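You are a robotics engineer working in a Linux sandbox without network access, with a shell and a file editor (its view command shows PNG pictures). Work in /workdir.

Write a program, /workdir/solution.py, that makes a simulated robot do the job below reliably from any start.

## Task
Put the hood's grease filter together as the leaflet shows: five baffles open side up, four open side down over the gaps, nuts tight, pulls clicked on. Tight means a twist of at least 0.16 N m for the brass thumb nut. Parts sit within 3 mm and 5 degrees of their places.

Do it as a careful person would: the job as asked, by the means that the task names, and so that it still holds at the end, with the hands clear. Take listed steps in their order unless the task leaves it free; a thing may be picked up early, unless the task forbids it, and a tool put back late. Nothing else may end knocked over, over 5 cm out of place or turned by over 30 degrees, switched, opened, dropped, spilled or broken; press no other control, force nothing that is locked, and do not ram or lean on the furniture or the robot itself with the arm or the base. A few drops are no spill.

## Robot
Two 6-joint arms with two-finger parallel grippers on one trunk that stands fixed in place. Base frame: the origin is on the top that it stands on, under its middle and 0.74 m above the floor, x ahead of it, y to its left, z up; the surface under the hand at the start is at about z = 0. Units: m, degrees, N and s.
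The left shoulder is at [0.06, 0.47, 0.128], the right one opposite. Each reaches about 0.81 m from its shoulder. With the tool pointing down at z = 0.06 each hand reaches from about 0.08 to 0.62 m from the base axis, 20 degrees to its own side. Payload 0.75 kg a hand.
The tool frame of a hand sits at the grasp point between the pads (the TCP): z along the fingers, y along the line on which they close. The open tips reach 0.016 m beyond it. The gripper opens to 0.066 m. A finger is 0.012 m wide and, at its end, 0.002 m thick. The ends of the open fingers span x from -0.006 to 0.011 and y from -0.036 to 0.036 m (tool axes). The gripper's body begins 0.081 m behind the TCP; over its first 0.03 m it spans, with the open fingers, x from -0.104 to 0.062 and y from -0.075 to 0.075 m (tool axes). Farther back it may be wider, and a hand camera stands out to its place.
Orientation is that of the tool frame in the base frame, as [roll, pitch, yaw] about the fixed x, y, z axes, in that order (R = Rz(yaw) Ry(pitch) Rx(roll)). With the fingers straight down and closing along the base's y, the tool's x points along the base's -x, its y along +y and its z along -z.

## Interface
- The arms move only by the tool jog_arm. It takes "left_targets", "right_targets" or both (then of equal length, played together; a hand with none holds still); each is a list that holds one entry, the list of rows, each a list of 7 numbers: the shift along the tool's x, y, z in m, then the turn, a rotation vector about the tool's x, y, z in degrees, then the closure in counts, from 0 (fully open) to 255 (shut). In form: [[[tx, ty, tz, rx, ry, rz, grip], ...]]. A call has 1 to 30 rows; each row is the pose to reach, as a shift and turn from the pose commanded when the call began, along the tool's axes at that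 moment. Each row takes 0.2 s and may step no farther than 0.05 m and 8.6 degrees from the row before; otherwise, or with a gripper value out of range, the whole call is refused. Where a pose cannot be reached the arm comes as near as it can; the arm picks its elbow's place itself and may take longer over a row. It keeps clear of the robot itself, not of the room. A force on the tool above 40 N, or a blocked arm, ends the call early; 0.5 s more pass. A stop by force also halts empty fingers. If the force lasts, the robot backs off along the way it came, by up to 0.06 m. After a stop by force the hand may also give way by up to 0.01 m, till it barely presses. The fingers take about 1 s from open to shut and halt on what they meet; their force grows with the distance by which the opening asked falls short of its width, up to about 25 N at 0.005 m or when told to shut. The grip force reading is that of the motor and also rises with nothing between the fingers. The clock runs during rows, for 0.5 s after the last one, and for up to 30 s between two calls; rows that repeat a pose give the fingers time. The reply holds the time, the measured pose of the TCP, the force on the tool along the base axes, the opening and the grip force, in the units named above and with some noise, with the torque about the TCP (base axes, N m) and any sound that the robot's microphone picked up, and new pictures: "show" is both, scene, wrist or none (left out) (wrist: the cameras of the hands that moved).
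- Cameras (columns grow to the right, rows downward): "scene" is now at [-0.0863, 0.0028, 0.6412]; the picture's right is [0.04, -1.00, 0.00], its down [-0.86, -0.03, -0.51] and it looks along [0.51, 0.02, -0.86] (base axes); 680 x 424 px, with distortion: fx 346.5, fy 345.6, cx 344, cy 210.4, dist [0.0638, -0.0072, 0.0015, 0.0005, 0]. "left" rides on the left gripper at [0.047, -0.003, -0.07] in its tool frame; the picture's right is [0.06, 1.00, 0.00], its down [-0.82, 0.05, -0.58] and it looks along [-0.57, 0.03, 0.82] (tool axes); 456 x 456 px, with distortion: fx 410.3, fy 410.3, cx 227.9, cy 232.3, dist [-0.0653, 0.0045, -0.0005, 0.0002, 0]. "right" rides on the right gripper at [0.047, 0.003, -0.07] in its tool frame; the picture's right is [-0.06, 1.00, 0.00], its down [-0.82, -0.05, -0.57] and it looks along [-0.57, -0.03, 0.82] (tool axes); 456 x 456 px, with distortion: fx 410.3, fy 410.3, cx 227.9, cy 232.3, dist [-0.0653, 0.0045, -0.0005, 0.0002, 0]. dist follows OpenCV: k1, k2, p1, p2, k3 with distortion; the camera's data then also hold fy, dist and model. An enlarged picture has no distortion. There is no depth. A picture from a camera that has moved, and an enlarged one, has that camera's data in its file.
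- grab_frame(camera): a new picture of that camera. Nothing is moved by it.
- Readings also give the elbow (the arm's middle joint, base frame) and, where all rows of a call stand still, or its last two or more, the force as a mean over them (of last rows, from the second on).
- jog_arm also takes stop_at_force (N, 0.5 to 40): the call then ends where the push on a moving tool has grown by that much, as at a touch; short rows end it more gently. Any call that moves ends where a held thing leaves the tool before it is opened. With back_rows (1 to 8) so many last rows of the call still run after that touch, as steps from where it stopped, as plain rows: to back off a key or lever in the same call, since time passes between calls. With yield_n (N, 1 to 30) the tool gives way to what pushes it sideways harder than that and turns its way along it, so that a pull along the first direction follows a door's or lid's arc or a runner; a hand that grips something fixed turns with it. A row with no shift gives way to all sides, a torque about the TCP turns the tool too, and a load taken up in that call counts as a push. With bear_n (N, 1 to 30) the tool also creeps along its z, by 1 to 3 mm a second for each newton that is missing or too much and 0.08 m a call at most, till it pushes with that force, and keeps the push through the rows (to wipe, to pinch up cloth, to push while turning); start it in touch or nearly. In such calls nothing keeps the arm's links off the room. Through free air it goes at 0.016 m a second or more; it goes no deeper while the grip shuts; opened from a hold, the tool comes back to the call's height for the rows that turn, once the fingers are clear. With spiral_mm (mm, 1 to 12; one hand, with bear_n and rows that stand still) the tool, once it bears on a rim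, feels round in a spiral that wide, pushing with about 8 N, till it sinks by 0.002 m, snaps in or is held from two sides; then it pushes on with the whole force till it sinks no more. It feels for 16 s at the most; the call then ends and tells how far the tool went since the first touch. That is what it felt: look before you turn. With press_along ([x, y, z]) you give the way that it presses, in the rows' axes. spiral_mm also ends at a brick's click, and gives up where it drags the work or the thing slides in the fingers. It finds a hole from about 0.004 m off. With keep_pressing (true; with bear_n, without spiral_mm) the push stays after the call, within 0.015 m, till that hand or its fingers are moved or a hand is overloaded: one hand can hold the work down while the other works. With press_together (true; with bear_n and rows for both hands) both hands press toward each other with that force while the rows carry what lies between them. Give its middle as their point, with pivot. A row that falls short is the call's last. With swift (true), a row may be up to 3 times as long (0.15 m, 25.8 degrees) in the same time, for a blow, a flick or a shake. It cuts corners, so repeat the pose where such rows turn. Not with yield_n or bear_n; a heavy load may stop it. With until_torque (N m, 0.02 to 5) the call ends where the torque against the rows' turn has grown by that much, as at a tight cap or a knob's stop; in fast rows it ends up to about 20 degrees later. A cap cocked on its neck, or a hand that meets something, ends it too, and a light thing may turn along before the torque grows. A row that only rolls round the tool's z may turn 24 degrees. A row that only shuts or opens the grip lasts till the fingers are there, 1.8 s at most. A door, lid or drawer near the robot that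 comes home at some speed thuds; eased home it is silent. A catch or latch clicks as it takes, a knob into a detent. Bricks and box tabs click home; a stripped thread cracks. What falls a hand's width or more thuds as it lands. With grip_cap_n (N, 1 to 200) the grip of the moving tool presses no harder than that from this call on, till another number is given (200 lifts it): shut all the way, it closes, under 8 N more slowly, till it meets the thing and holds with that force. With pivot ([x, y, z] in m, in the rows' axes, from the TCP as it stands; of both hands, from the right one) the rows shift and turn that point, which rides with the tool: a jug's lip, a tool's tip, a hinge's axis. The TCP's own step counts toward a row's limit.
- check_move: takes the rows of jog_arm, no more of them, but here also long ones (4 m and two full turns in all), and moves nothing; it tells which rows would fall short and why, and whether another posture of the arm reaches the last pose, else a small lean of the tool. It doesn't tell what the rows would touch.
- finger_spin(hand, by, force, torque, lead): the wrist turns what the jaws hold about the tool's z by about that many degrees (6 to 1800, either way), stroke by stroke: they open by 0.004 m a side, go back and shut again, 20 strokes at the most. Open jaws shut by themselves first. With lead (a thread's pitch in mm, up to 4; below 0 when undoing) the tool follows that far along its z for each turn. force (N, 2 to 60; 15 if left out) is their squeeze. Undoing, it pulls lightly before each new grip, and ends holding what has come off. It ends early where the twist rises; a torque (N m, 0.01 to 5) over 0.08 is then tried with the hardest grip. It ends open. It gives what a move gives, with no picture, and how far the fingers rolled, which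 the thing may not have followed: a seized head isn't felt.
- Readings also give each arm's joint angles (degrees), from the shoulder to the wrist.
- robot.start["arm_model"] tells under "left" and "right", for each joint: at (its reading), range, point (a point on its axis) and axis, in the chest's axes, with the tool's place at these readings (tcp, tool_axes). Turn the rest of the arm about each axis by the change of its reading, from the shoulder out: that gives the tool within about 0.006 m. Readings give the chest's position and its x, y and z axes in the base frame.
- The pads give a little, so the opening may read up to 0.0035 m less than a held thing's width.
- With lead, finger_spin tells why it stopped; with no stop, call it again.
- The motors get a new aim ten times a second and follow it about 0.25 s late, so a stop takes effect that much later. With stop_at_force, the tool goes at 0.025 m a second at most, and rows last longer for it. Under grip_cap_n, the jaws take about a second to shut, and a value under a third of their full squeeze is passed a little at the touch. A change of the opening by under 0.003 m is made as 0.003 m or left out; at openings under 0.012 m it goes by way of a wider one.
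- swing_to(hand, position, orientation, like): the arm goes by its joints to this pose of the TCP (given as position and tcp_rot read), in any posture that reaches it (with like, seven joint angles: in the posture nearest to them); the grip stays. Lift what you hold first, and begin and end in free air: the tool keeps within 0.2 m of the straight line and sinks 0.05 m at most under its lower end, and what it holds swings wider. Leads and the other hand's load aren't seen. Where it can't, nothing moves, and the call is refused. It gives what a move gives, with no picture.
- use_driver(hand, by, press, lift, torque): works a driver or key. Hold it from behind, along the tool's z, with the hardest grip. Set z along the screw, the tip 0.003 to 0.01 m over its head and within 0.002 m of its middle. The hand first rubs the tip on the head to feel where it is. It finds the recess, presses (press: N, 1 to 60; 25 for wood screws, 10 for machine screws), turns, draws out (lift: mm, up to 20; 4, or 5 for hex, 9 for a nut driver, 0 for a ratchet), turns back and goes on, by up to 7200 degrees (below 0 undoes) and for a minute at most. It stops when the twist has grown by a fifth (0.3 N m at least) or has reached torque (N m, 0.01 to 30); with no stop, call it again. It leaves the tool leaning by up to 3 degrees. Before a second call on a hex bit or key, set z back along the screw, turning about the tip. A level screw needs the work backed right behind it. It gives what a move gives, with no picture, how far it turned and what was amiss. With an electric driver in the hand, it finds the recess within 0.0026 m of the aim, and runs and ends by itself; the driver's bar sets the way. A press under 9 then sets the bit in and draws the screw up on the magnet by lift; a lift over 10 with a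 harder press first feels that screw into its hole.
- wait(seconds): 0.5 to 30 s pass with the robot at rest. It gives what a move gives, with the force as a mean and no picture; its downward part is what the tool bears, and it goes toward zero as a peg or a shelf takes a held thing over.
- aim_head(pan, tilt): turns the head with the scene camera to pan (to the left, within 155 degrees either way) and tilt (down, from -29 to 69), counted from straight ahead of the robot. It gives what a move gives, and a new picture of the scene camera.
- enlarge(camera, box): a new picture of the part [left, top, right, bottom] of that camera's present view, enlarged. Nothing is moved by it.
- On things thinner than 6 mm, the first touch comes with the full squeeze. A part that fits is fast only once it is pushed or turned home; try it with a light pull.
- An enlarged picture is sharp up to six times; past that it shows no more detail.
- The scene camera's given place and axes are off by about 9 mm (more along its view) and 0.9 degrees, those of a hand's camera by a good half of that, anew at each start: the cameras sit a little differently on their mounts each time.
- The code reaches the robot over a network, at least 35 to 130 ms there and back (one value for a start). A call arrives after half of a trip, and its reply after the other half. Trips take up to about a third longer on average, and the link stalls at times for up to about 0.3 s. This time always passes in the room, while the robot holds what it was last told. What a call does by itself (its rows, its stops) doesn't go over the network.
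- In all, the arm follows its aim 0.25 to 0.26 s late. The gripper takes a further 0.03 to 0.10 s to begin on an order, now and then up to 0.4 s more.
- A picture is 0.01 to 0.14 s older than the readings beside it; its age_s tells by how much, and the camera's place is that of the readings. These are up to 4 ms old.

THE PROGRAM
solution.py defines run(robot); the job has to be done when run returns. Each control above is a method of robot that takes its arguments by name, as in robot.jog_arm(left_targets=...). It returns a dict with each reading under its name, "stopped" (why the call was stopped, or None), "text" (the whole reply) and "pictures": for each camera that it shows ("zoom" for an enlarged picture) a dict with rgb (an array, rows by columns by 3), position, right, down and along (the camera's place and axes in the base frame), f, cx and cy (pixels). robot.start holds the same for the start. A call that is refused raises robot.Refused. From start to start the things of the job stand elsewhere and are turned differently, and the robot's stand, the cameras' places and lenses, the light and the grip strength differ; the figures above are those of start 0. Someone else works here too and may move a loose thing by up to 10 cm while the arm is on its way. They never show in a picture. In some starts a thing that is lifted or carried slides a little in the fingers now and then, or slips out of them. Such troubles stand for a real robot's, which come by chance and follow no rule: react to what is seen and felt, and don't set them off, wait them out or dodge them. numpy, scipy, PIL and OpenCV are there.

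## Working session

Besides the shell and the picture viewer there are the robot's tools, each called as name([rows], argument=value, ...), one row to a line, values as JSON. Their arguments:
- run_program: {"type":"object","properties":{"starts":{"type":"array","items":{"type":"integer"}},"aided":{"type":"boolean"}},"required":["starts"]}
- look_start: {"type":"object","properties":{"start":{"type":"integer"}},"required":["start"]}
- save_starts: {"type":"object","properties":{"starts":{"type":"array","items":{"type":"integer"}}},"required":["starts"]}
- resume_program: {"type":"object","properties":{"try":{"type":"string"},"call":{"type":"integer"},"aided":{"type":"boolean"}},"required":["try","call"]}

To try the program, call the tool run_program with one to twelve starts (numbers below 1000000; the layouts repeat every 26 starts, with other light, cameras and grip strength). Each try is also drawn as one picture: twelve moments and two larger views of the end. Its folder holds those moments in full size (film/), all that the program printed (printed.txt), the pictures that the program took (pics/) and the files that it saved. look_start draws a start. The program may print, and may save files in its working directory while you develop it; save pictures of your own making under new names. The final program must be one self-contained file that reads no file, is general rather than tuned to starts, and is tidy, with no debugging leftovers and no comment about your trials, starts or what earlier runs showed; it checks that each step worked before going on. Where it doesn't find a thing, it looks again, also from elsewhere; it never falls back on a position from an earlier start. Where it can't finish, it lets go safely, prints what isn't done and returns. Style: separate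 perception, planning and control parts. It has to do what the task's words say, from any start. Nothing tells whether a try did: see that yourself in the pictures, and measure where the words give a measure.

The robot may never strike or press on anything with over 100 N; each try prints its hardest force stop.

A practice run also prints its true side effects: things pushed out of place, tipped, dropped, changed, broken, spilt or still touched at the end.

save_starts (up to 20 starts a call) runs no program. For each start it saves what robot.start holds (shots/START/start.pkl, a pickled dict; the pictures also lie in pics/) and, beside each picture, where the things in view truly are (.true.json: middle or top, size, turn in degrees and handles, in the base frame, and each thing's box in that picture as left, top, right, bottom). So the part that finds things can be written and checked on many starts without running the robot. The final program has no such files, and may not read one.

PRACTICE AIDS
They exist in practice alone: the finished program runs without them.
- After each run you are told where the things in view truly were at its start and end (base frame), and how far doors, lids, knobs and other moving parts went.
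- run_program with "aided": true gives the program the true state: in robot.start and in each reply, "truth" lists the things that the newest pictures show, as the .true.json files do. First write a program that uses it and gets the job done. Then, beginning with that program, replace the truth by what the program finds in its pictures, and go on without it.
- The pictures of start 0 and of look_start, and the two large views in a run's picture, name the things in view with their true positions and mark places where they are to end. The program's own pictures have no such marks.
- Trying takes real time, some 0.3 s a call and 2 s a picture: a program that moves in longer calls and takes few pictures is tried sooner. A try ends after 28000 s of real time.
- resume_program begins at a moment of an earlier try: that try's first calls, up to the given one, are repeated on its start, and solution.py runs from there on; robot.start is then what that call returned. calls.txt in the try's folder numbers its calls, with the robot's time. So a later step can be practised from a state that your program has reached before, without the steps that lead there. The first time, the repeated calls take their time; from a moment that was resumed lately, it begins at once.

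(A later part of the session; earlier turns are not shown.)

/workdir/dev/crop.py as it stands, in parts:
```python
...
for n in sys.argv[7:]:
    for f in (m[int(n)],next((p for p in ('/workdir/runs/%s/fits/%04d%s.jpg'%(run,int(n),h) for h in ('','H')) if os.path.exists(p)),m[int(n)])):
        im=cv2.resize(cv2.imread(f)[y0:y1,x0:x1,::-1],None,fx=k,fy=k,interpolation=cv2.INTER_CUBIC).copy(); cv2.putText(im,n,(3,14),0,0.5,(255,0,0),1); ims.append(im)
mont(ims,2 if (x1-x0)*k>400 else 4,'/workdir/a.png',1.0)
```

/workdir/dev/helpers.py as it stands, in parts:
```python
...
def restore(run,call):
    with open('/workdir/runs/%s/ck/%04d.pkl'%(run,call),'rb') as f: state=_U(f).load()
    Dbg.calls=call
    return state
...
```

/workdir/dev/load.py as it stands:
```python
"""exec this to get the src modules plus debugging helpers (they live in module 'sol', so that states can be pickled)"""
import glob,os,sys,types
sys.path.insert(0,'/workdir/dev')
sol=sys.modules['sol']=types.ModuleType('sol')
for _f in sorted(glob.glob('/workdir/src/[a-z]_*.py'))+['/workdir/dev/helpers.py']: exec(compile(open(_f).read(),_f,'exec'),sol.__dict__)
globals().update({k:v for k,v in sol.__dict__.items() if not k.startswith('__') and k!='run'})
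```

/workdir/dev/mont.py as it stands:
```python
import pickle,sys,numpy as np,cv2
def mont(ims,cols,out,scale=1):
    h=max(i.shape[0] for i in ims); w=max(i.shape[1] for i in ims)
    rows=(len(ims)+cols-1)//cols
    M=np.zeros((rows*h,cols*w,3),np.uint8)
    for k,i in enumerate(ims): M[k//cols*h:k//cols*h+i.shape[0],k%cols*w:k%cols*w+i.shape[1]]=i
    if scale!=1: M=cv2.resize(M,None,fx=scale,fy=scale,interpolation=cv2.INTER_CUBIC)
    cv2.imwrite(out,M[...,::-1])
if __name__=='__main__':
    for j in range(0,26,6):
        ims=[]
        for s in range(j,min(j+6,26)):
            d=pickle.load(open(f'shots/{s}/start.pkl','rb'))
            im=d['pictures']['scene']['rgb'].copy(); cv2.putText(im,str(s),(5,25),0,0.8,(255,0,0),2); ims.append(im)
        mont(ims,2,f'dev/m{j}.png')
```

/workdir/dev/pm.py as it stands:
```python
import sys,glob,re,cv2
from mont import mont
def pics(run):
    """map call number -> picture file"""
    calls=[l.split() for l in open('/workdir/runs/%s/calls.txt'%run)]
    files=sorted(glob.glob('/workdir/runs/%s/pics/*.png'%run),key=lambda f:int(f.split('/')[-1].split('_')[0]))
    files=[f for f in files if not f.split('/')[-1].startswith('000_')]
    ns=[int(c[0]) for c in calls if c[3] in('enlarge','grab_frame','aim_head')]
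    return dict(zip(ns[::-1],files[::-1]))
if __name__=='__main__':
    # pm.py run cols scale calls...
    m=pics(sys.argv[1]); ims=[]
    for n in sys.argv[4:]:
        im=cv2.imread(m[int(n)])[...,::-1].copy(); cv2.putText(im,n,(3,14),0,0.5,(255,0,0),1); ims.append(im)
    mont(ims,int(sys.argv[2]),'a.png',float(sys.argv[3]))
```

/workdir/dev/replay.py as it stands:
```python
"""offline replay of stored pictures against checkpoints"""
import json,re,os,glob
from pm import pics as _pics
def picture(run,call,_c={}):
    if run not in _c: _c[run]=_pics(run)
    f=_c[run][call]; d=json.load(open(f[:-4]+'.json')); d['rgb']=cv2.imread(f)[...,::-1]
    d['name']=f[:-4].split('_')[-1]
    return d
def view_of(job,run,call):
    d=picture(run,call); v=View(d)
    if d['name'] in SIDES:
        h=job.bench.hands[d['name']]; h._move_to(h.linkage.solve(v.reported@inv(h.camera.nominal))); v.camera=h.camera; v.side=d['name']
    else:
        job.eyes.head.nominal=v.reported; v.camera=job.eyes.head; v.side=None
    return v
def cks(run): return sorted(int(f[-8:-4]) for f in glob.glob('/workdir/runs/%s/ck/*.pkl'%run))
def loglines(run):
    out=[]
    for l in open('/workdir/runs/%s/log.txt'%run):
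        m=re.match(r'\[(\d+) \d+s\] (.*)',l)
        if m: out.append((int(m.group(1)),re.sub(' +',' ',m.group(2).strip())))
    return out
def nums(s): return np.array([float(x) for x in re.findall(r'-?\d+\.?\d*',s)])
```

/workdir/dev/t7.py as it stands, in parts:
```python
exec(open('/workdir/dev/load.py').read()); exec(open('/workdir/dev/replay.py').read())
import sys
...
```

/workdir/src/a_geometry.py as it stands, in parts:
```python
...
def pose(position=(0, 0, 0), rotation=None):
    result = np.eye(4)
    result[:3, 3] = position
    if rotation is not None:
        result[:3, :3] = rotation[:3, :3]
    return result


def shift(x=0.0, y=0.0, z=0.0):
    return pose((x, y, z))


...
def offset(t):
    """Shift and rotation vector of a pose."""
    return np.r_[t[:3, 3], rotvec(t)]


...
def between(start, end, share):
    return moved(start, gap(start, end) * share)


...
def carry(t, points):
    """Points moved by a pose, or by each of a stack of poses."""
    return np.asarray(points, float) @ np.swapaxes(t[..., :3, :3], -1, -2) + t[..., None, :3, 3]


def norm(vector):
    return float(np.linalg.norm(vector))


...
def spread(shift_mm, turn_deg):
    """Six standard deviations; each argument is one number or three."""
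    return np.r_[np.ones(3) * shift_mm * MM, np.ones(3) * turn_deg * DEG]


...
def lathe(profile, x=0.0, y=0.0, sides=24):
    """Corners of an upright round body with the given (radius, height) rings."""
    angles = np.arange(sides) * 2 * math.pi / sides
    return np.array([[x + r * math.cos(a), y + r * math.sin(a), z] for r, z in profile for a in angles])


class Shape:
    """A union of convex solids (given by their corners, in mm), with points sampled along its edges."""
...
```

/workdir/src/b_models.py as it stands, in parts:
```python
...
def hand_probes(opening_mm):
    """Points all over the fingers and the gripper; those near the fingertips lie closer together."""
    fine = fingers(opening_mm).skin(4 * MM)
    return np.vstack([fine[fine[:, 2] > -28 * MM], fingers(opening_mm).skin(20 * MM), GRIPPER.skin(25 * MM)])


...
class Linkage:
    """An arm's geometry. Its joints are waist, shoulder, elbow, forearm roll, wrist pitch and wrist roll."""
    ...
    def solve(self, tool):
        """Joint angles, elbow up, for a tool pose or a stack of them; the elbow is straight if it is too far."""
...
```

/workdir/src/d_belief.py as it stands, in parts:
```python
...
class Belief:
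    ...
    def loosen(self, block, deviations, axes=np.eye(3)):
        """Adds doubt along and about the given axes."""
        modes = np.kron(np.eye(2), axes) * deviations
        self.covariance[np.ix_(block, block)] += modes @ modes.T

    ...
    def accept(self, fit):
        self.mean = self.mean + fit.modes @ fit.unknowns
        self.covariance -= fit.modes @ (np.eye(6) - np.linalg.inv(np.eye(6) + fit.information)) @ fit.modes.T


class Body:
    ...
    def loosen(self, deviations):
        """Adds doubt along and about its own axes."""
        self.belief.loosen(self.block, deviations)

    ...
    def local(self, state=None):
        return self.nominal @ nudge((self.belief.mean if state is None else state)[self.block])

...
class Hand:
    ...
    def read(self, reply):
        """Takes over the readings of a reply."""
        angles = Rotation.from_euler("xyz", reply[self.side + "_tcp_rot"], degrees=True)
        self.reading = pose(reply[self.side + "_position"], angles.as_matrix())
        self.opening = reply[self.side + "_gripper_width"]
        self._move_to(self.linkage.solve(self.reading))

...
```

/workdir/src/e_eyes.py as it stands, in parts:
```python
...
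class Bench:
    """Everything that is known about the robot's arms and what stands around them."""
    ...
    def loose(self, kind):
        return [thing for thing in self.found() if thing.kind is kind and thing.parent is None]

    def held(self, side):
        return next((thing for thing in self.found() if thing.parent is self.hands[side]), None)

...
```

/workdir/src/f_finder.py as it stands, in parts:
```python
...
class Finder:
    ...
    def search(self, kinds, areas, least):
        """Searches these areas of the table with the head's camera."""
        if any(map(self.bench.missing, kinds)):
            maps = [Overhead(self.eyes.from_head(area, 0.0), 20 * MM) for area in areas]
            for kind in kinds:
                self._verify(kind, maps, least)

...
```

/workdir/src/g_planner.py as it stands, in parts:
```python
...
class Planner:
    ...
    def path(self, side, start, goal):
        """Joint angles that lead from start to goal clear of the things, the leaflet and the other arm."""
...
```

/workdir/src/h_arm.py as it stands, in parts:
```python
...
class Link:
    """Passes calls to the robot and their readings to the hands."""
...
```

```bash
cd /workdir; grep -h "TRUTH nut" runs/025_start{35,38,28}/log.txt | sed -E 's/ +/ /g' | cut -c1-140 | head -24; cat > /tmp/c.py <<'E'
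import sys; sys.path.insert(0,'/workdir/dev')
from pm import pics
import cv2,numpy as np,os
from mont import mont
ims=[]
for a in sys.argv[2:]:
    run,n=a.split(':'); n=int(n); m=pics(run); raw=cv2.imread(m[n])[...,::-1]
    f=[p for p in ('/workdir/runs/%s/fits/%04d%s.jpg'%(run,k,h) for k in (n,n+1) for h in (('H',) if raw.shape[1]>460 else ('',))) if os.path.exists(p)][0]
    ov=cv2.imread(f)[...,::-1]
    l=np.log(raw.astype(np.float32)+20); s=cv2.GaussianBlur(l[...,1]-l[...,2],(0,0),8); y,x=np.unravel_index(s.argmax(),s.shape); r=int(sys.argv[1])
    x=np.clip(x,r,raw.shape[1]-r); y=np.clip(y,r,raw.shape[0]-r)
    for im in (raw,ov):
        c=cv2.resize(im[y-r:y+r,x-r:x+r],(320,320),interpolation=cv2.INTER_CUBIC).copy(); cv2.putText(c,a[9:],(3,14),0,0.5,(255,0,0),1); ims.append(c)
mont(ims,4,'/workdir/a.png',1.0)
E
python /tmp/c.py 70 025_start35:618 025_start35:637 025_start35:549 025_start35:550 025_start35:613 025_start38:418 025_start38:420 025_start38:433
```

```text
[430 581s] TRUTH nut err [ 3.6 51.5 83.6] frame err [-0.1 3.2 -0. ] foot/top err [84. 84.3] true rel [ 64. -518. 7.] yaw -87.0 -91.0 tilt 0
[432 585s] TRUTH nut err [139.4 83.2 83.1] frame err [ 0.2 3.1 -0. ] foot/top err [83.6 83.7] true rel [-261. -183. 7.] yaw -50.0 -91.0 tilt
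[435 587s] TRUTH nut err [139.5 82.6 54.4] frame err [ 0.3 3.2 -0. ] foot/top err [54.9 54.9] true rel [-261. -183. 7.] yaw -50.0 -91.0 tilt
[437 589s] TRUTH nut err [139.5 82.5 53.6] frame err [ 0.4 3.2 -0. ] foot/top err [54.1 54.1] true rel [-261. -183. 7.] yaw -50.0 -91.0 tilt
[439 590s] TRUTH nut err [139.7 82.9 53.7] frame err [ 0.5 3.1 -0. ] foot/top err [54.2 54.2] true rel [-261. -183. 7.] yaw -50.0 -91.0 tilt
[441 592s] TRUTH nut err [139.4 84.8 38.5] frame err [ 0.5 3.2 -0. ] foot/top err [39. 39.1] true rel [-261. -183. 7.] yaw -50.0 -91.0 tilt 
[445 596s] TRUTH nut err [139.7 83.4 40.2] frame err [ 0.1 3. -0. ] foot/top err [40.7 40.7] true rel [-261. -183. 7.] yaw -50.0 -90.0 tilt 
[530 737s] TRUTH nut err [138. 85.4 33.7] frame err [ 0.1 3.3 -0. ] foot/top err [34.2 34.2] true rel [-260. -184. 7.] yaw -50.0 -91.0 tilt 
[539 749s] TRUTH nut err [ 2.6 -1.7 -0.6] frame err [ 0.1 3.3 -0. ] foot/top err [-0.3 -0.8] true rel [ 66. -519. 91.] yaw -87.0 -91.0 tilt 
[541 754s] TRUTH nut err [ 2.6 1.3 -1. ] frame err [-0. 3.2 -0. ] foot/top err [-1.6 -1.5] true rel [ 119. -101. 92.] yaw -28.0 -91.0 tilt 1
[544 756s] TRUTH nut err [ 2.6 0.9 -1.6] frame err [ 0. 3.4 -0. ] foot/top err [-1.1 -1.1] true rel [ 117. -102. 63.] yaw -28.0 -91.0 tilt 1
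[546 758s] TRUTH nut err [ 2.9 0.3 -1.3] frame err [-0.1 3.4 -0. ] foot/top err [-1.9 -1.8] true rel [ 117. -102. 46.] yaw -28.0 -91.0 tilt 
[550 761s] TRUTH nut err [ 2.5 0.1 -0.2] frame err [-0.2 3.3 -0. ] foot/top err [0.2 0.3] true rel [ 117. -102. 47.] yaw -28.0 -91.0 tilt 0
[614 877s] TRUTH nut err [1.6 0.2 0.3] frame err [-0.2 3.6 -0. ] foot/top err [-0.3 -0.2] true rel [ 118. -102. 40.] yaw -48.0 -91.0 tilt 0
[424 540s] TRUTH nut err [-0.7 1.6 -1. ] frame err [ 3.2 -1.5 -0. ] foot/top err [-0.7 -0.3] true rel [-171. -443. 94.] yaw -99.0 -89.0 tilt
[426 543s] TRUTH nut err [ 0.3 0.4 -1. ] frame err [ 3.2 -1.4 -0. ] foot/top err [-0.6 -1.4] true rel [-119. -100. 92.] yaw -143.0 -89.0 til
[429 545s] TRUTH nut err [ 0.6 0.3 -0.9] frame err [ 2.8 -1.3 -0. ] foot/top err [-0.5 -1.3] true rel [-119. -100. 61.] yaw -143.0 -89.0 til
[431 547s] TRUTH nut err [ 0.3 0.5 -1.2] frame err [ 2.8 -1.3 -0. ] foot/top err [-0.8 -1.7] true rel [-119. -101. 60.] yaw -143.0 -89.0 til
[433 548s] TRUTH nut err [ 0.4 0.6 -1.2] frame err [ 2.8 -1.4 -0. ] foot/top err [-0.8 -1.7] true rel [-119. -103. 62.] yaw -143.0 -89.0 til
[435 550s] TRUTH nut err [ 0.3 1. -0.9] frame err [ 2.8 -1.3 -0. ] foot/top err [-0.4 -1.3] true rel [-119. -103. 62.] yaw -143.0 -89.0 tilt
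[437 552s] TRUTH nut err [ 0.6 0.7 -1.4] frame err [ 2.7 -1.3 -0. ] foot/top err [-1. -1.8] true rel [-119. -102. 48.] yaw -144.0 -89.0 tilt
[441 555s] TRUTH nut err [-0.6 0.4 0.1] frame err [ 2.7 -1.2 -0. ] foot/top err [0.6 0.6] true rel [-119. -102. 47.] yaw -143.0 -89.0 tilt 0
[505 668s] TRUTH nut err [-0.1 -0. 0.6] frame err [ 2.7 -1. -0. ] foot/top err [0. 0.1] true rel [-120. -101. 40.] yaw -164.0 -90.0 tilt 0
[514 680s] TRUTH nut err [ 8.3 130.3 84.3] frame err [ 2.6 -1. -0. ] foot/top err [84.7 84.9] true rel [ -26. -588. 7.] yaw -143.0 -90.0 til
```

View /workdir/a.png

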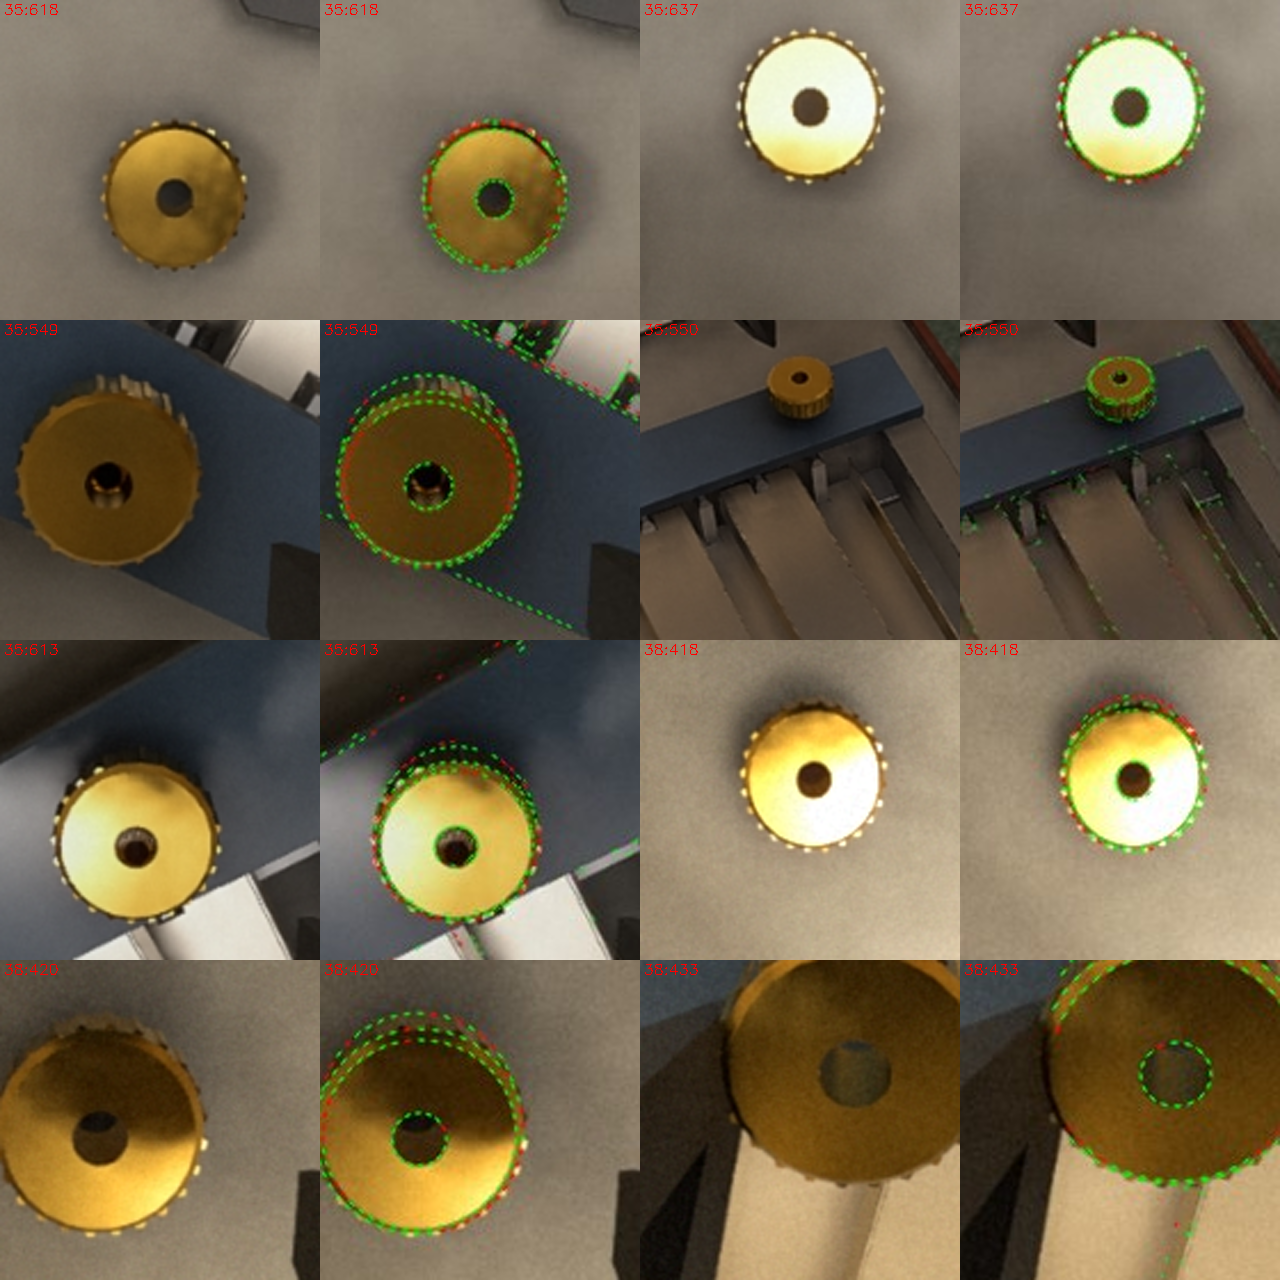

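```bash
cd /workdir; cat > dev/t8.py <<'E'
exec(open('/workdir/dev/load.py').read()); exec(open('/workdir/dev/replay.py').read())
import sys
def nut(R,r,ch,low,hole,boss=8):
    return Shape([lathe([(R, low), (R, 6.5-ch), (r, 6.5)] if ch else [(R,low),(R,6.5)]), lathe([(boss, -6.5), (boss, low)])], holes=[(0, 0, 6.5, hole, 1), (0, 0, -6.5, hole, -1)])
models={k:nut(*eval(k)) for k in sys.argv[1:]}
res={}
for run in ['025_start%d'%s for s in (0,28,35,37,38)]:
    L=loglines(run); P_=_pics(run)
    for c in cks(run):
        here=[t for n,t in L if n==c]
        job=restore(run,c); B=job.bench.belief; cases=[]
        pick=[t for t in here if t.startswith('PICK thumb')]
        tr=[t for t in here if t.startswith('TRUTH nut')]
        if pick:
            xy=nums(pick[0])[2:4]/1000; th=min(job.bench.loose(NUTS),key=lambda t:norm(t.pose()[:2,3]-xy))
            if th.pose()[2,3]>0.01: continue
            calls=[n for n in range(c+1,c+8) if n in P_ and 'zoom' not in P_[n] and 'scene' not in P_[n]][:2]
            cases=[(n,th,6.5,tag) for n,tag in zip(calls,('hover','close'))]
        elif any(t.startswith('ok H nut') for t in here) and not any(job.bench.held(s) for s in SIDES):
            on=[t for t in job.bench.things if t.kind is NUTS and t.parent is job.bench.frame]
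            if not on: continue
            th=max(on,key=lambda t:(t.pose()[2,3].round(3),job.thing is t))
            cases=[(n,th,th.local()[2,3]*1000,'stud '+('H' if n==c else 'w')) for n in (c-1,c) if n in P_]
        m0,c0=B.mean.copy(),B.covariance.copy()
        for k,shape in models.items():
            for n,th,z,tag in cases:
                B.mean,B.covariance=m0.copy(),c0.copy(); v=view_of(job,run,n)
                th.shape=shape; th.loosen(spread((3,3,3),2)); f=job.eyes.fit(v,th); B.accept(f)
                if f.support>0.5: res.setdefault((k,tag),[]).append([th.local()[2,3]*1000-z,f.support])
for k in models:
    print(k,' | '.join('%s n%d dz %.1f±%.1f s %.2f min %.2f'%(tag,len(a),np.median(a[:,0]),a[:,0].std(),a[:,1].mean(),a[:,1].min()) for (kk,tag),a in ((q,np.array(res[q])) for q in sorted(res)) if kk==k))
E
export OMP_NUM_THREADS=1 OPENBLAS_NUM_THREADS=1; (python dev/t8.py 12.9,11.9,1,-3.2,3.3 12.5,11.6,1,-3.2,3.1 12.3,11.6,0.7,-3.2,3.1 12.5,11.6,1,-4.5,3.1 > /tmp/o1 &  python dev/t8.py 12.2,0,0,-3.2,3.1 12.4,0,0,-4.5,3.1 12.5,11.8,0.7,-6,3.1 12.0,0,0,-4.5,3.1 > /tmp/o2; wait); cat /tmp/o1 /tmp/o2
cat > solution.py <<'E'
exec(open('/workdir/dev/load.py').read())
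import pickle,re
def run(robot):
    bench=Bench(robot.start); link=Link(robot,bench.hands); hand=bench.hands['right']; arm=Arm(link,hand); L=hand.linkage
    rng=np.random.default_rng(0); out=[]
    for k in range(110):
        waist=rng.uniform(-60,72)*DEG; lean=rng.choice([-30,-15,-7.5,0,7.5,15,22,30])*DEG; roll=rng.uniform(-170,170)*DEG; z=rng.choice([0.018,0.018,0.035,0.06])
        R=rot(Z*waist)@rot(Y*(math.pi+lean))@rot(Z*roll)
        rs=np.arange(0.30,0.06,-0.01); poses=[pose((0.06+r*math.cos(waist),-0.47+r*math.sin(waist),z),R) for r in rs]
        mid=between(hand.reading,shift(z=0.1)@poses[0],0.5)
        steps=[offset(inv(arm.aim)@p) for p in [shift(z=0.1)@poses[0]]+poses]
        rows=[[*map(float,s[:3]),*(float(a)/DEG for a in s[3:]),0] for s in steps]
        try: t=robot.check_move(right_targets=[rows])['text']
        except robot.Refused as e: t='REFUSED '+str(e)
        out.append((waist,lean,roll,z,t))
        if k<4: print(np.degrees([waist,lean,roll]),z,t[:900])
    pickle.dump((out,arm.aim),open('probe.pkl','wb'))
E
```

```text
12.9,11.9,1,-3.2,3.3 close n5 dz -1.4±0.9 s 0.81 min 0.76 | hover n7 dz -2.1±1.6 s 0.72 min 0.65 | stud H n6 dz -1.0±0.8 s 0.87 min 0.72 | stud w n6 dz -1.8±0.7 s 0.77 min 0.69
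12.5,11.6,1,-3.2,3.1 close n5 dz 1.1±0.9 s 0.78 min 0.74 | hover n7 dz 1.1±2.1 s 0.79 min 0.67 | stud H n6 dz -0.6±0.6 s 0.86 min 0.74 | stud w n6 dz 1.4±0.7 s 0.78 min 0.69
12.3,11.6,0.7,-3.2,3.1 close n5 dz 0.8±1.5 s 0.79 min 0.73 | hover n7 dz 2.9±3.1 s 0.85 min 0.76 | stud H n6 dz -0.6±0.6 s 0.88 min 0.79 | stud w n6 dz 2.1±1.0 s 0.77 min 0.74
12.5,11.6,1,-4.5,3.1 close n5 dz 0.2±1.0 s 0.76 min 0.72 | hover n7 dz 0.7±1.9 s 0.80 min 0.67 | stud H n6 dz -0.7±0.6 s 0.80 min 0.73 | stud w n6 dz 0.8±0.7 s 0.76 min 0.70
12.2,0,0,-3.2,3.1 close n5 dz -0.3±2.1 s 0.81 min 0.74 | hover n7 dz 0.8±3.6 s 0.91 min 0.81 | stud H n6 dz -0.8±0.7 s 0.91 min 0.78 | stud w n6 dz 1.4±1.2 s 0.78 min 0.72
12.4,0,0,-4.5,3.1 close n5 dz -2.3±2.4 s 0.81 min 0.73 | hover n7 dz -1.1±3.5 s 0.91 min 0.80 | stud H n6 dz -0.9±0.8 s 0.78 min 0.65 | stud w n6 dz -1.0±1.4 s 0.77 min 0.68
12.5,11.8,0.7,-6,3.1 close n5 dz -0.1±1.2 s 0.76 min 0.71 | hover n7 dz 0.7±2.9 s 0.86 min 0.76 | stud H n6 dz -0.5±0.5 s 0.79 min 0.67 | stud w n6 dz -1.4±1.5 s 0.71 min 0.64
12.0,0,0,-4.5,3.1 close n5 dz 0.6±2.2 s 0.81 min 0.71 | hover n7 dz 2.5±3.4 s 0.90 min 0.80 | stud H n6 dz -0.8±0.7 s 0.83 min 0.72 | stud w n6 dz 2.0±0.8 s 0.72 min 0.67
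```

run_program(starts=[35])

```text
start 35: the program ran to its end; ended at 12 s after 110 calls; force stops 0; side effects: none; picture: runs/029_start35/film.png
truly, at the start (base frame, m): filter frame middle [0.37, -0.13, 0.025], turned -90.0 degrees; filter baffle middle [0.33, 0.311, 0.016], turned 90.0 degrees; filter baffle middle [0.33, 0.253, 0.016], turned 90.0 degrees; filter baffle middle [0.388, 0.438, 0.007], turned -74.0 degrees; filter baffle middle [0.33, 0.137, 0.016], turned 90.0 degrees; filter baffle middle [0.33, 0.079, 0.016], turned -90.0 degrees; filter baffle middle [0.33, -0.329, 0.016], turned 90.0 degrees; filter baffle middle [0.33, -0.385, 0.016], turned -90.0 degrees; filter baffle middle [0.33, -0.441, 0.016], turned 90.0 degrees; filter baffle middle [0.33, -0.497, 0.016], turned 90.0 degrees; blue clamp bar middle [0.493, 0.195, 0.021], turned -90.0 degrees; blue clamp bar middle [0.493, -0.455, 0.021], turned -90.0 degrees; black pull middle [0.396, -0.549, 0.023], turned 90.0 degrees; black pull middle [0.583, -0.656, 0.014], turned 51.0 degrees; brass thumb nut middle [0.068, -0.316, 0.007], turned -50.0 degrees; brass thumb nut middle [0.393, -0.651, 0.007], turned -87.0 degrees
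truly, at the end (base frame, m): filter frame middle [0.37, -0.13, 0.025], turned -90.0 degrees; filter baffle middle [0.33, 0.311, 0.016], turned 90.0 degrees; filter baffle middle [0.33, 0.253, 0.016], turned 90.0 degrees; filter baffle middle [0.388, 0.438, 0.007], turned -74.0 degrees; filter baffle middle [0.33, 0.137, 0.016], turned 90.0 degrees; filter baffle middle [0.33, 0.079, 0.016], turned -90.0 degrees; filter baffle middle [0.33, -0.329, 0.016], turned 90.0 degrees; filter baffle middle [0.33, -0.385, 0.016], turned -90.0 degrees; filter baffle middle [0.33, -0.441, 0.016], turned 90.0 degrees; filter baffle middle [0.33, -0.497, 0.016], turned 90.0 degrees; blue clamp bar middle [0.493, 0.195, 0.021], turned -90.0 degrees; blue clamp bar middle [0.493, -0.455, 0.021], turned -90.0 degrees; black pull middle [0.396, -0.549, 0.023], turned 90.0 degrees; black pull middle [0.583, -0.656, 0.014], turned 51.0 degrees; brass thumb nut middle [0.068, -0.316, 0.007], turned -50.0 degrees; brass thumb nut middle [0.393, -0.651, 0.007], turned -87.0 degrees
[  24.08    7.5  -156.07] 0.018 right hand would fall short: row 1, 2, 3, 4, 5, 6, 7, 8, 9, 10, 11, 12, 13, 14, 15, 16, 17, 18, 19, 20, 21, 22, 23, 24, 25 (row 1: joint 6 at its end (1 is at the shoulder); short by 0.033 m and 26.0 degrees; no clear posture reaches the last pose from here)
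[-57.82 -15.   140.34] 0.06 right hand would fall short: row 1, 2, 3, 4, 5, 6, 7, 8, 9, 10, 11, 12, 13, 14, 15, 16, 17, 18, 19, 20, 21, 22, 23, 24, 25 (row 1: joint 6 at its end (1 is at the shoulder); short by 0.052 m and 30.0 degrees; no clear posture reaches the last pose from here)
[20.08 30.   14.83] 0.035 right hand would fall short: row 20, 21, 22, 23, 24, 25 (row 20: the arm would meet the robot's body; short by 0.006 m and 0.0 degrees; no clear posture reaches the last pose from here)
[  63.43   -7.5  -169.07] 0.06 right hand would fall short: row 1, 2, 3, 4, 5, 6, 7, 8, 9, 10, 11, 12, 13, 14, 15, 16, 17, 18, 19, 20, 21, 22, 23, 24, 25 (row 1: joint 6 at its end (1 is at the shoulder); short by 0.027 m and 11.0 degrees; no clear posture reaches the last pose from here)
```

```bash
cd /workdir; cat > dev/t9.py <<'E'
exec(open('/workdir/dev/load.py').read())
import pickle,re
out,aim=pickle.load(open('/workdir/runs/029_start35/probe.pkl','rb')); L=Linkage([0.06,-0.47,0.128]); rows=[]
for waist,lean,roll,z,t in out:
    m=re.search(r'\(row (\d+): ([^;]*); short by ([\d.]+)',t)
    if not m or m.group(1)=='1': continue
    r=0.30-0.01*(int(m.group(1))-2)+float(m.group(3))
    R=rot(Z*waist)@rot(Y*(math.pi+lean))@rot(Z*roll); T=pose((0.06+r*math.cos(waist),-0.47+r*math.sin(waist),z),R); q=L.solve(T)
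    pts=carry(T,hand_probes(66)); rel=pts-[0.06,-0.47,0]; rad=np.hypot(rel[:,0],rel[:,1]); k=rad.argmin()
    rows.append((lean/DEG,roll/DEG,z*1000,waist/DEG,r*1000,*(q[[1,2,4]]/DEG),rad[k]*1000,rel[k,2]*1000,m.group(2)[:30]))
for r in sorted(rows): print('lean %5.1f roll %5.0f z %3.0f waist %4.0f r %4.0f | sh %4.0f el %4.0f wp %4.0f | nearest %4.0f at z %4.0f %s'%r)
E
python dev/t9.py
```

```text
lean -30.0 roll  -155 z  60 waist   -6 r  217 | sh  -25 el  150 wp   25 | nearest   45 at z  127 the arm would meet the robot's
lean -30.0 roll  -143 z  18 waist  -59 r  257 | sh   -4 el  148 wp    6 | nearest   97 at z  197 the arm would meet the robot's
lean -30.0 roll  -140 z  60 waist   -4 r  193 | sh  -33 el  153 wp   30 | nearest   33 at z  239 the arm would meet the robot's
lean -30.0 roll  -121 z  60 waist   18 r  202 | sh  -30 el  152 wp   28 | nearest   45 at z  240 the arm would meet the robot's
lean -30.0 roll  -113 z  35 waist   28 r  233 | sh  -14 el  150 wp   14 | nearest   78 at z  216 the arm would meet the robot's
lean -30.0 roll  -103 z  35 waist  -48 r  234 | sh  -14 el  150 wp   14 | nearest   84 at z  219 the arm would meet the robot's
lean -30.0 roll   -72 z  35 waist   47 r  230 | sh  -15 el  151 wp   14 | nearest   78 at z  216 the arm would meet the robot's
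lean -30.0 roll   -59 z  18 waist   50 r  218 | sh  -13 el  154 wp    8 | nearest   60 at z  198 the arm would meet the robot's
lean -30.0 roll    14 z  60 waist  -37 r  166 | sh  -43 el  156 wp   37 | nearest   17 at z  245 the arm would meet the robot's
lean -30.0 roll    50 z  35 waist  -44 r  209 | sh  -21 el  154 wp   17 | nearest   49 at z  214 the arm would meet the robot's
lean -30.0 roll    88 z  18 waist   65 r  225 | sh  -11 el  153 wp    8 | nearest   82 at z  195 the arm would meet the robot's
lean -30.0 roll   155 z  60 waist   54 r  214 | sh  -26 el  150 wp   25 | nearest   43 at z  127 the arm would meet the robot's
lean -30.0 roll   163 z  18 waist   51 r  274 | sh   -0 el  144 wp    6 | nearest   89 at z   84 the arm would meet the robot's
lean -15.0 roll  -110 z  18 waist   32 r  215 | sh   -8 el  145 wp   28 | nearest  107 at z  108 the arm would meet the robot's
lean -15.0 roll   -91 z  18 waist   49 r  212 | sh   -8 el  145 wp   28 | nearest  110 at z  110 the arm would meet the robot's
lean -15.0 roll   -80 z  60 waist   46 r  187 | sh  -23 el  145 wp   44 | nearest   82 at z  150 the arm would meet the robot's
lean -15.0 roll   -58 z  18 waist   29 r  206 | sh  -10 el  146 wp   28 | nearest   99 at z  233 the arm would meet the robot's
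lean -15.0 roll   -53 z  35 waist   56 r  184 | sh  -19 el  148 wp   36 | nearest   76 at z  249 the arm would meet the robot's
lean -15.0 roll    78 z  18 waist   63 r  206 | sh  -10 el  146 wp   28 | nearest  100 at z  108 the arm would meet the robot's
lean -15.0 roll   124 z  18 waist   61 r  191 | sh  -13 el  149 wp   29 | nearest   84 at z  232 the arm would meet the robot's
lean -15.0 roll   125 z  18 waist  -50 r  207 | sh   -9 el  146 wp   28 | nearest   99 at z  232 the arm would meet the robot's
lean -15.0 roll   140 z  18 waist   55 r  183 | sh  -15 el  150 wp   30 | nearest   71 at z  134 the arm would meet the robot's
lean -15.0 roll   146 z  35 waist   40 r  179 | sh  -21 el  149 wp   37 | nearest   56 at z  149 the arm would meet the robot's
lean -15.0 roll   158 z  18 waist  -15 r  244 | sh   -2 el  140 wp   27 | nearest   86 at z  130 the arm would meet the robot's
lean  -7.5 roll  -128 z  35 waist   -4 r  185 | sh  -14 el  143 wp   43 | nearest   94 at z  139 the arm would meet the robot's
lean  -7.5 roll  -123 z  60 waist   38 r  180 | sh  -19 el  141 wp   51 | nearest   86 at z  164 the arm would meet the robot's
lean  -7.5 roll  -104 z  35 waist  -35 r  191 | sh  -12 el  142 wp   42 | nearest   97 at z  139 the arm would meet the robot's
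lean  -7.5 roll   -75 z  35 waist  -43 r  189 | sh  -13 el  143 wp   42 | nearest   95 at z  138 the arm would meet the robot's
lean  -7.5 roll   -36 z  18 waist   36 r  174 | sh  -12 el  147 wp   38 | nearest   95 at z  245 the arm would meet the robot's
lean  -7.5 roll    -5 z  60 waist   71 r  128 | sh  -34 el  148 wp   58 | nearest   52 at z  161 the arm would meet the robot's
lean  -7.5 roll    42 z  18 waist   58 r  181 | sh  -11 el  146 wp   37 | nearest   99 at z  122 the arm would meet the robot's
lean  -7.5 roll    57 z  60 waist   56 r  175 | sh  -21 el  142 wp   51 | nearest   82 at z  164 the arm would meet the robot's
lean  -7.5 roll    72 z  18 waist   29 r  204 | sh   -6 el  142 wp   36 | nearest  109 at z  121 the arm would meet the robot's
lean  -7.5 roll    72 z  35 waist   -5 r  182 | sh  -14 el  144 wp   43 | nearest   87 at z  138 the arm would meet the robot's
lean  -7.5 roll   102 z  60 waist   34 r  180 | sh  -19 el  141 wp   51 | nearest   87 at z  164 the arm would meet the robot's
lean  -7.5 roll   102 z  60 waist  -36 r  182 | sh  -19 el  141 wp   50 | nearest   89 at z  164 the arm would meet the robot's
lean  -7.5 roll   110 z  35 waist   63 r  182 | sh  -14 el  144 wp   43 | nearest   86 at z  138 the arm would meet the robot's
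lean  -7.5 roll   164 z  60 waist   33 r  148 | sh  -28 el  146 wp   55 | nearest   11 at z  192 the arm would meet the robot's
lean  -7.5 roll   164 z  18 waist    9 r  183 | sh  -10 el  145 wp   37 | nearest   38 at z  150 the arm would meet the robot's
lean  -7.5 roll   169 z  60 waist   10 r  151 | sh  -27 el  145 wp   54 | nearest    4 at z  192 the arm would meet the robot's
lean   0.0 roll  -160 z  18 waist  -20 r  164 | sh   -9 el  144 wp   45 | nearest   41 at z  168 the arm would meet the robot's
lean   0.0 roll  -148 z  60 waist   26 r  148 | sh  -21 el  142 wp   59 | nearest   54 at z  210 the arm would meet the robot's
lean   0.0 roll  -147 z  60 waist  -51 r  139 | sh  -23 el  143 wp   60 | nearest   50 at z  148 the arm would meet the robot's
lean   0.0 roll   -24 z  18 waist  -50 r  162 | sh  -10 el  144 wp   45 | nearest  100 at z  128 the arm would meet the robot's
lean   0.0 roll   -24 z  18 waist  -52 r  161 | sh  -10 el  145 wp   45 | nearest   99 at z  128 the arm would meet the robot's
lean   0.0 roll    -0 z  60 waist   -2 r  130 | sh  -26 el  144 wp   61 | nearest   68 at z  149 the arm would meet the robot's
lean   0.0 roll    43 z  60 waist   -5 r  164 | sh  -17 el  139 wp   58 | nearest   95 at z  175 the arm would meet the robot's
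lean   0.0 roll    51 z  35 waist   69 r  172 | sh  -11 el  141 wp   50 | nearest   96 at z  150 the arm would meet the robot's
lean   0.0 roll    86 z  35 waist   69 r  168 | sh  -12 el  142 wp   50 | nearest   94 at z  127 the arm would meet the robot's
lean   0.0 roll    93 z  18 waist   15 r  176 | sh   -6 el  142 wp   45 | nearest  101 at z   99 the arm would meet the robot's
lean   0.0 roll    94 z  60 waist    5 r  164 | sh  -17 el  139 wp   58 | nearest   89 at z  141 the arm would meet the robot's
lean   0.0 roll    97 z  35 waist    6 r  172 | sh  -11 el  141 wp   50 | nearest   96 at z  150 the arm would meet the robot's
lean   0.0 roll    98 z  60 waist  -49 r  169 | sh  -16 el  139 wp   57 | nearest   93 at z  175 the arm would meet the robot's
lean   7.5 roll  -141 z  60 waist    4 r  152 | sh  -13 el  137 wp   64 | nearest   78 at z  155 the arm would meet the robot's
lean   7.5 roll   -93 z  60 waist  -17 r  165 | sh  -10 el  135 wp   63 | nearest  102 at z  156 the arm would meet the robot's
lean   7.5 roll   -61 z  35 waist   69 r  158 | sh   -8 el  139 wp   56 | nearest   88 at z  126 the arm would meet the robot's
lean   7.5 roll   -37 z  18 waist   18 r  166 | sh   -3 el  139 wp   51 | nearest  114 at z  108 the arm would meet the robot's
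lean   7.5 roll   -17 z  18 waist  -16 r  139 | sh   -8 el  144 wp   52 | nearest   84 at z   84 the arm would meet the robot's
lean   7.5 roll    69 z  18 waist   26 r  176 | sh   -1 el  137 wp   51 | nearest  106 at z  109 the arm would meet the robot's
lean   7.5 roll    78 z  18 waist   53 r  169 | sh   -2 el  139 wp   51 | nearest  102 at z  109 the arm would meet the robot's
lean   7.5 roll    83 z  18 waist  -50 r  172 | sh   -2 el  138 wp   51 | nearest  107 at z  109 the arm would meet the robot's
lean   7.5 roll    84 z  60 waist   67 r  156 | sh  -12 el  137 wp   63 | nearest   93 at z  150 the arm would meet the robot's
lean   7.5 roll   133 z  60 waist  -40 r  162 | sh  -11 el  136 wp   63 | nearest  100 at z  150 the arm would meet the robot's
lean  15.0 roll  -149 z  18 waist  -37 r  145 | sh   -1 el  139 wp   57 | nearest   66 at z  127 the arm would meet the robot's
lean  15.0 roll  -124 z  18 waist   31 r  166 | sh    3 el  135 wp   57 | nearest  111 at z  117 the arm would meet the robot's
lean  15.0 roll  -108 z  18 waist   71 r  152 | sh    1 el  137 wp   57 | nearest   95 at z  117 the arm would meet the robot's
lean  15.0 roll   -61 z  35 waist  -13 r  161 | sh   -1 el  134 wp   62 | nearest  104 at z  134 the arm would meet the robot's
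lean  15.0 roll     9 z  18 waist   16 r  125 | sh   -5 el  142 wp   57 | nearest   79 at z   90 the arm would meet the robot's
lean  15.0 roll    14 z  18 waist  -12 r  139 | sh   -2 el  140 wp   57 | nearest   92 at z   91 the arm would meet the robot's
lean  15.0 roll    18 z  18 waist   67 r  139 | sh   -2 el  140 wp   57 | nearest   93 at z   90 the arm would meet the robot's
lean  15.0 roll    98 z  35 waist    1 r  160 | sh   -1 el  135 wp   62 | nearest  107 at z  134 the arm would meet the robot's
lean  15.0 roll   111 z  35 waist   34 r  169 | sh    0 el  133 wp   62 | nearest  111 at z  134 the arm would meet the robot's
lean  15.0 roll   147 z  18 waist   11 r  154 | sh    1 el  137 wp   57 | nearest   77 at z  127 the arm would meet the robot's
lean  15.0 roll   148 z  60 waist    4 r  144 | sh   -9 el  135 wp   69 | nearest   68 at z  169 the arm would meet the robot's
lean  22.0 roll  -150 z  60 waist  -28 r  140 | sh   -4 el  132 wp   73 | nearest   71 at z  181 the arm would meet the robot's
lean  22.0 roll   -88 z  18 waist   14 r  156 | sh    7 el  133 wp   62 | nearest  118 at z   16 the arm would meet the robot's
lean  22.0 roll   -65 z  35 waist   35 r  161 | sh    5 el  131 wp   67 | nearest  116 at z  141 the arm would meet the robot's
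lean  22.0 roll   -46 z  60 waist  -34 r  155 | sh   -1 el  130 wp   73 | nearest  118 at z  164 the arm would meet the robot's
lean  22.0 roll   -37 z  18 waist  -14 r  140 | sh    4 el  136 wp   62 | nearest  110 at z   14 the arm would meet the robot's
lean  22.0 roll    18 z  35 waist  -22 r  139 | sh    1 el  135 wp   67 | nearest  102 at z  113 the arm would meet the robot's
lean  22.0 roll    30 z  18 waist   39 r  144 | sh    5 el  135 wp   62 | nearest  110 at z   95 the arm would meet the robot's
lean  22.0 roll    35 z  60 waist    4 r  144 | sh   -3 el  132 wp   73 | nearest  113 at z  136 the arm would meet the robot's
lean  22.0 roll    39 z  35 waist  -55 r  135 | sh   -0 el  136 wp   67 | nearest  104 at z   31 the arm would meet the robot's
lean  22.0 roll   112 z  18 waist   49 r  159 | sh    7 el  132 wp   63 | nearest  114 at z  124 the arm would meet the robot's
lean  22.0 roll   124 z  18 waist   65 r  144 | sh    5 el  135 wp   62 | nearest  101 at z  123 the arm would meet the robot's
lean  22.0 roll   169 z  18 waist   21 r  127 | sh    2 el  138 wp   62 | nearest   38 at z  141 the arm would meet the robot's
lean  30.0 roll  -170 z  18 waist  -45 r  111 | sh    6 el  137 wp   67 | nearest   40 at z  152 the arm would meet the robot's
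lean  30.0 roll  -165 z  35 waist  -56 r  112 | sh    3 el  136 wp   71 | nearest   43 at z  169 the arm would meet the robot's
lean  30.0 roll  -139 z  18 waist   -7 r  145 | sh   11 el  131 wp   68 | nearest  109 at z  144 the arm would meet the robot's
lean  30.0 roll  -127 z  60 waist   41 r  152 | sh    5 el  126 wp   78 | nearest  121 at z   60 the arm would meet the robot's
lean  30.0 roll  -122 z  18 waist   54 r  151 | sh   12 el  129 wp   68 | nearest  118 at z   19 the arm would meet the robot's
lean  30.0 roll  -114 z  18 waist   24 r  152 | sh   12 el  129 wp   68 | nearest  117 at z   20 the arm would meet the robot's
lean  30.0 roll   -37 z  18 waist   15 r  146 | sh   12 el  130 wp   68 | nearest  116 at z   18 the arm would meet the robot's
lean  30.0 roll    15 z  35 waist   20 r  126 | sh    5 el  133 wp   72 | nearest  100 at z  117 the arm would meet the robot's
lean  30.0 roll    21 z  60 waist   -8 r  142 | sh    3 el  128 wp   78 | nearest  116 at z  142 the arm would meet the robot's
lean  30.0 roll    22 z  60 waist  -35 r  140 | sh    3 el  129 wp   78 | nearest  115 at z  142 the arm would meet the robot's
lean  30.0 roll    58 z  18 waist   17 r  150 | sh   12 el  130 wp   68 | nearest  113 at z   21 the arm would meet the robot's
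lean  30.0 roll    91 z  18 waist   33 r  156 | sh   13 el  128 wp   69 | nearest  118 at z   21 the arm would meet the robot's
lean  30.0 roll   123 z  18 waist  -19 r  149 | sh   12 el  130 wp   68 | nearest  117 at z   19 the arm would meet the robot's
lean  30.0 roll   157 z  35 waist   16 r  136 | sh    7 el  131 wp   72 | nearest   72 at z  168 the arm would meet the robot's
lean  30.0 roll   166 z  18 waist   47 r  116 | sh    7 el  136 wp   67 | nearest   46 at z  152 the arm would meet the robot's
lean  30.0 roll   168 z  35 waist   -4 r  125 | sh    5 el  134 wp   72 | nearest   54 at z  169 the arm would meet the robot's
```

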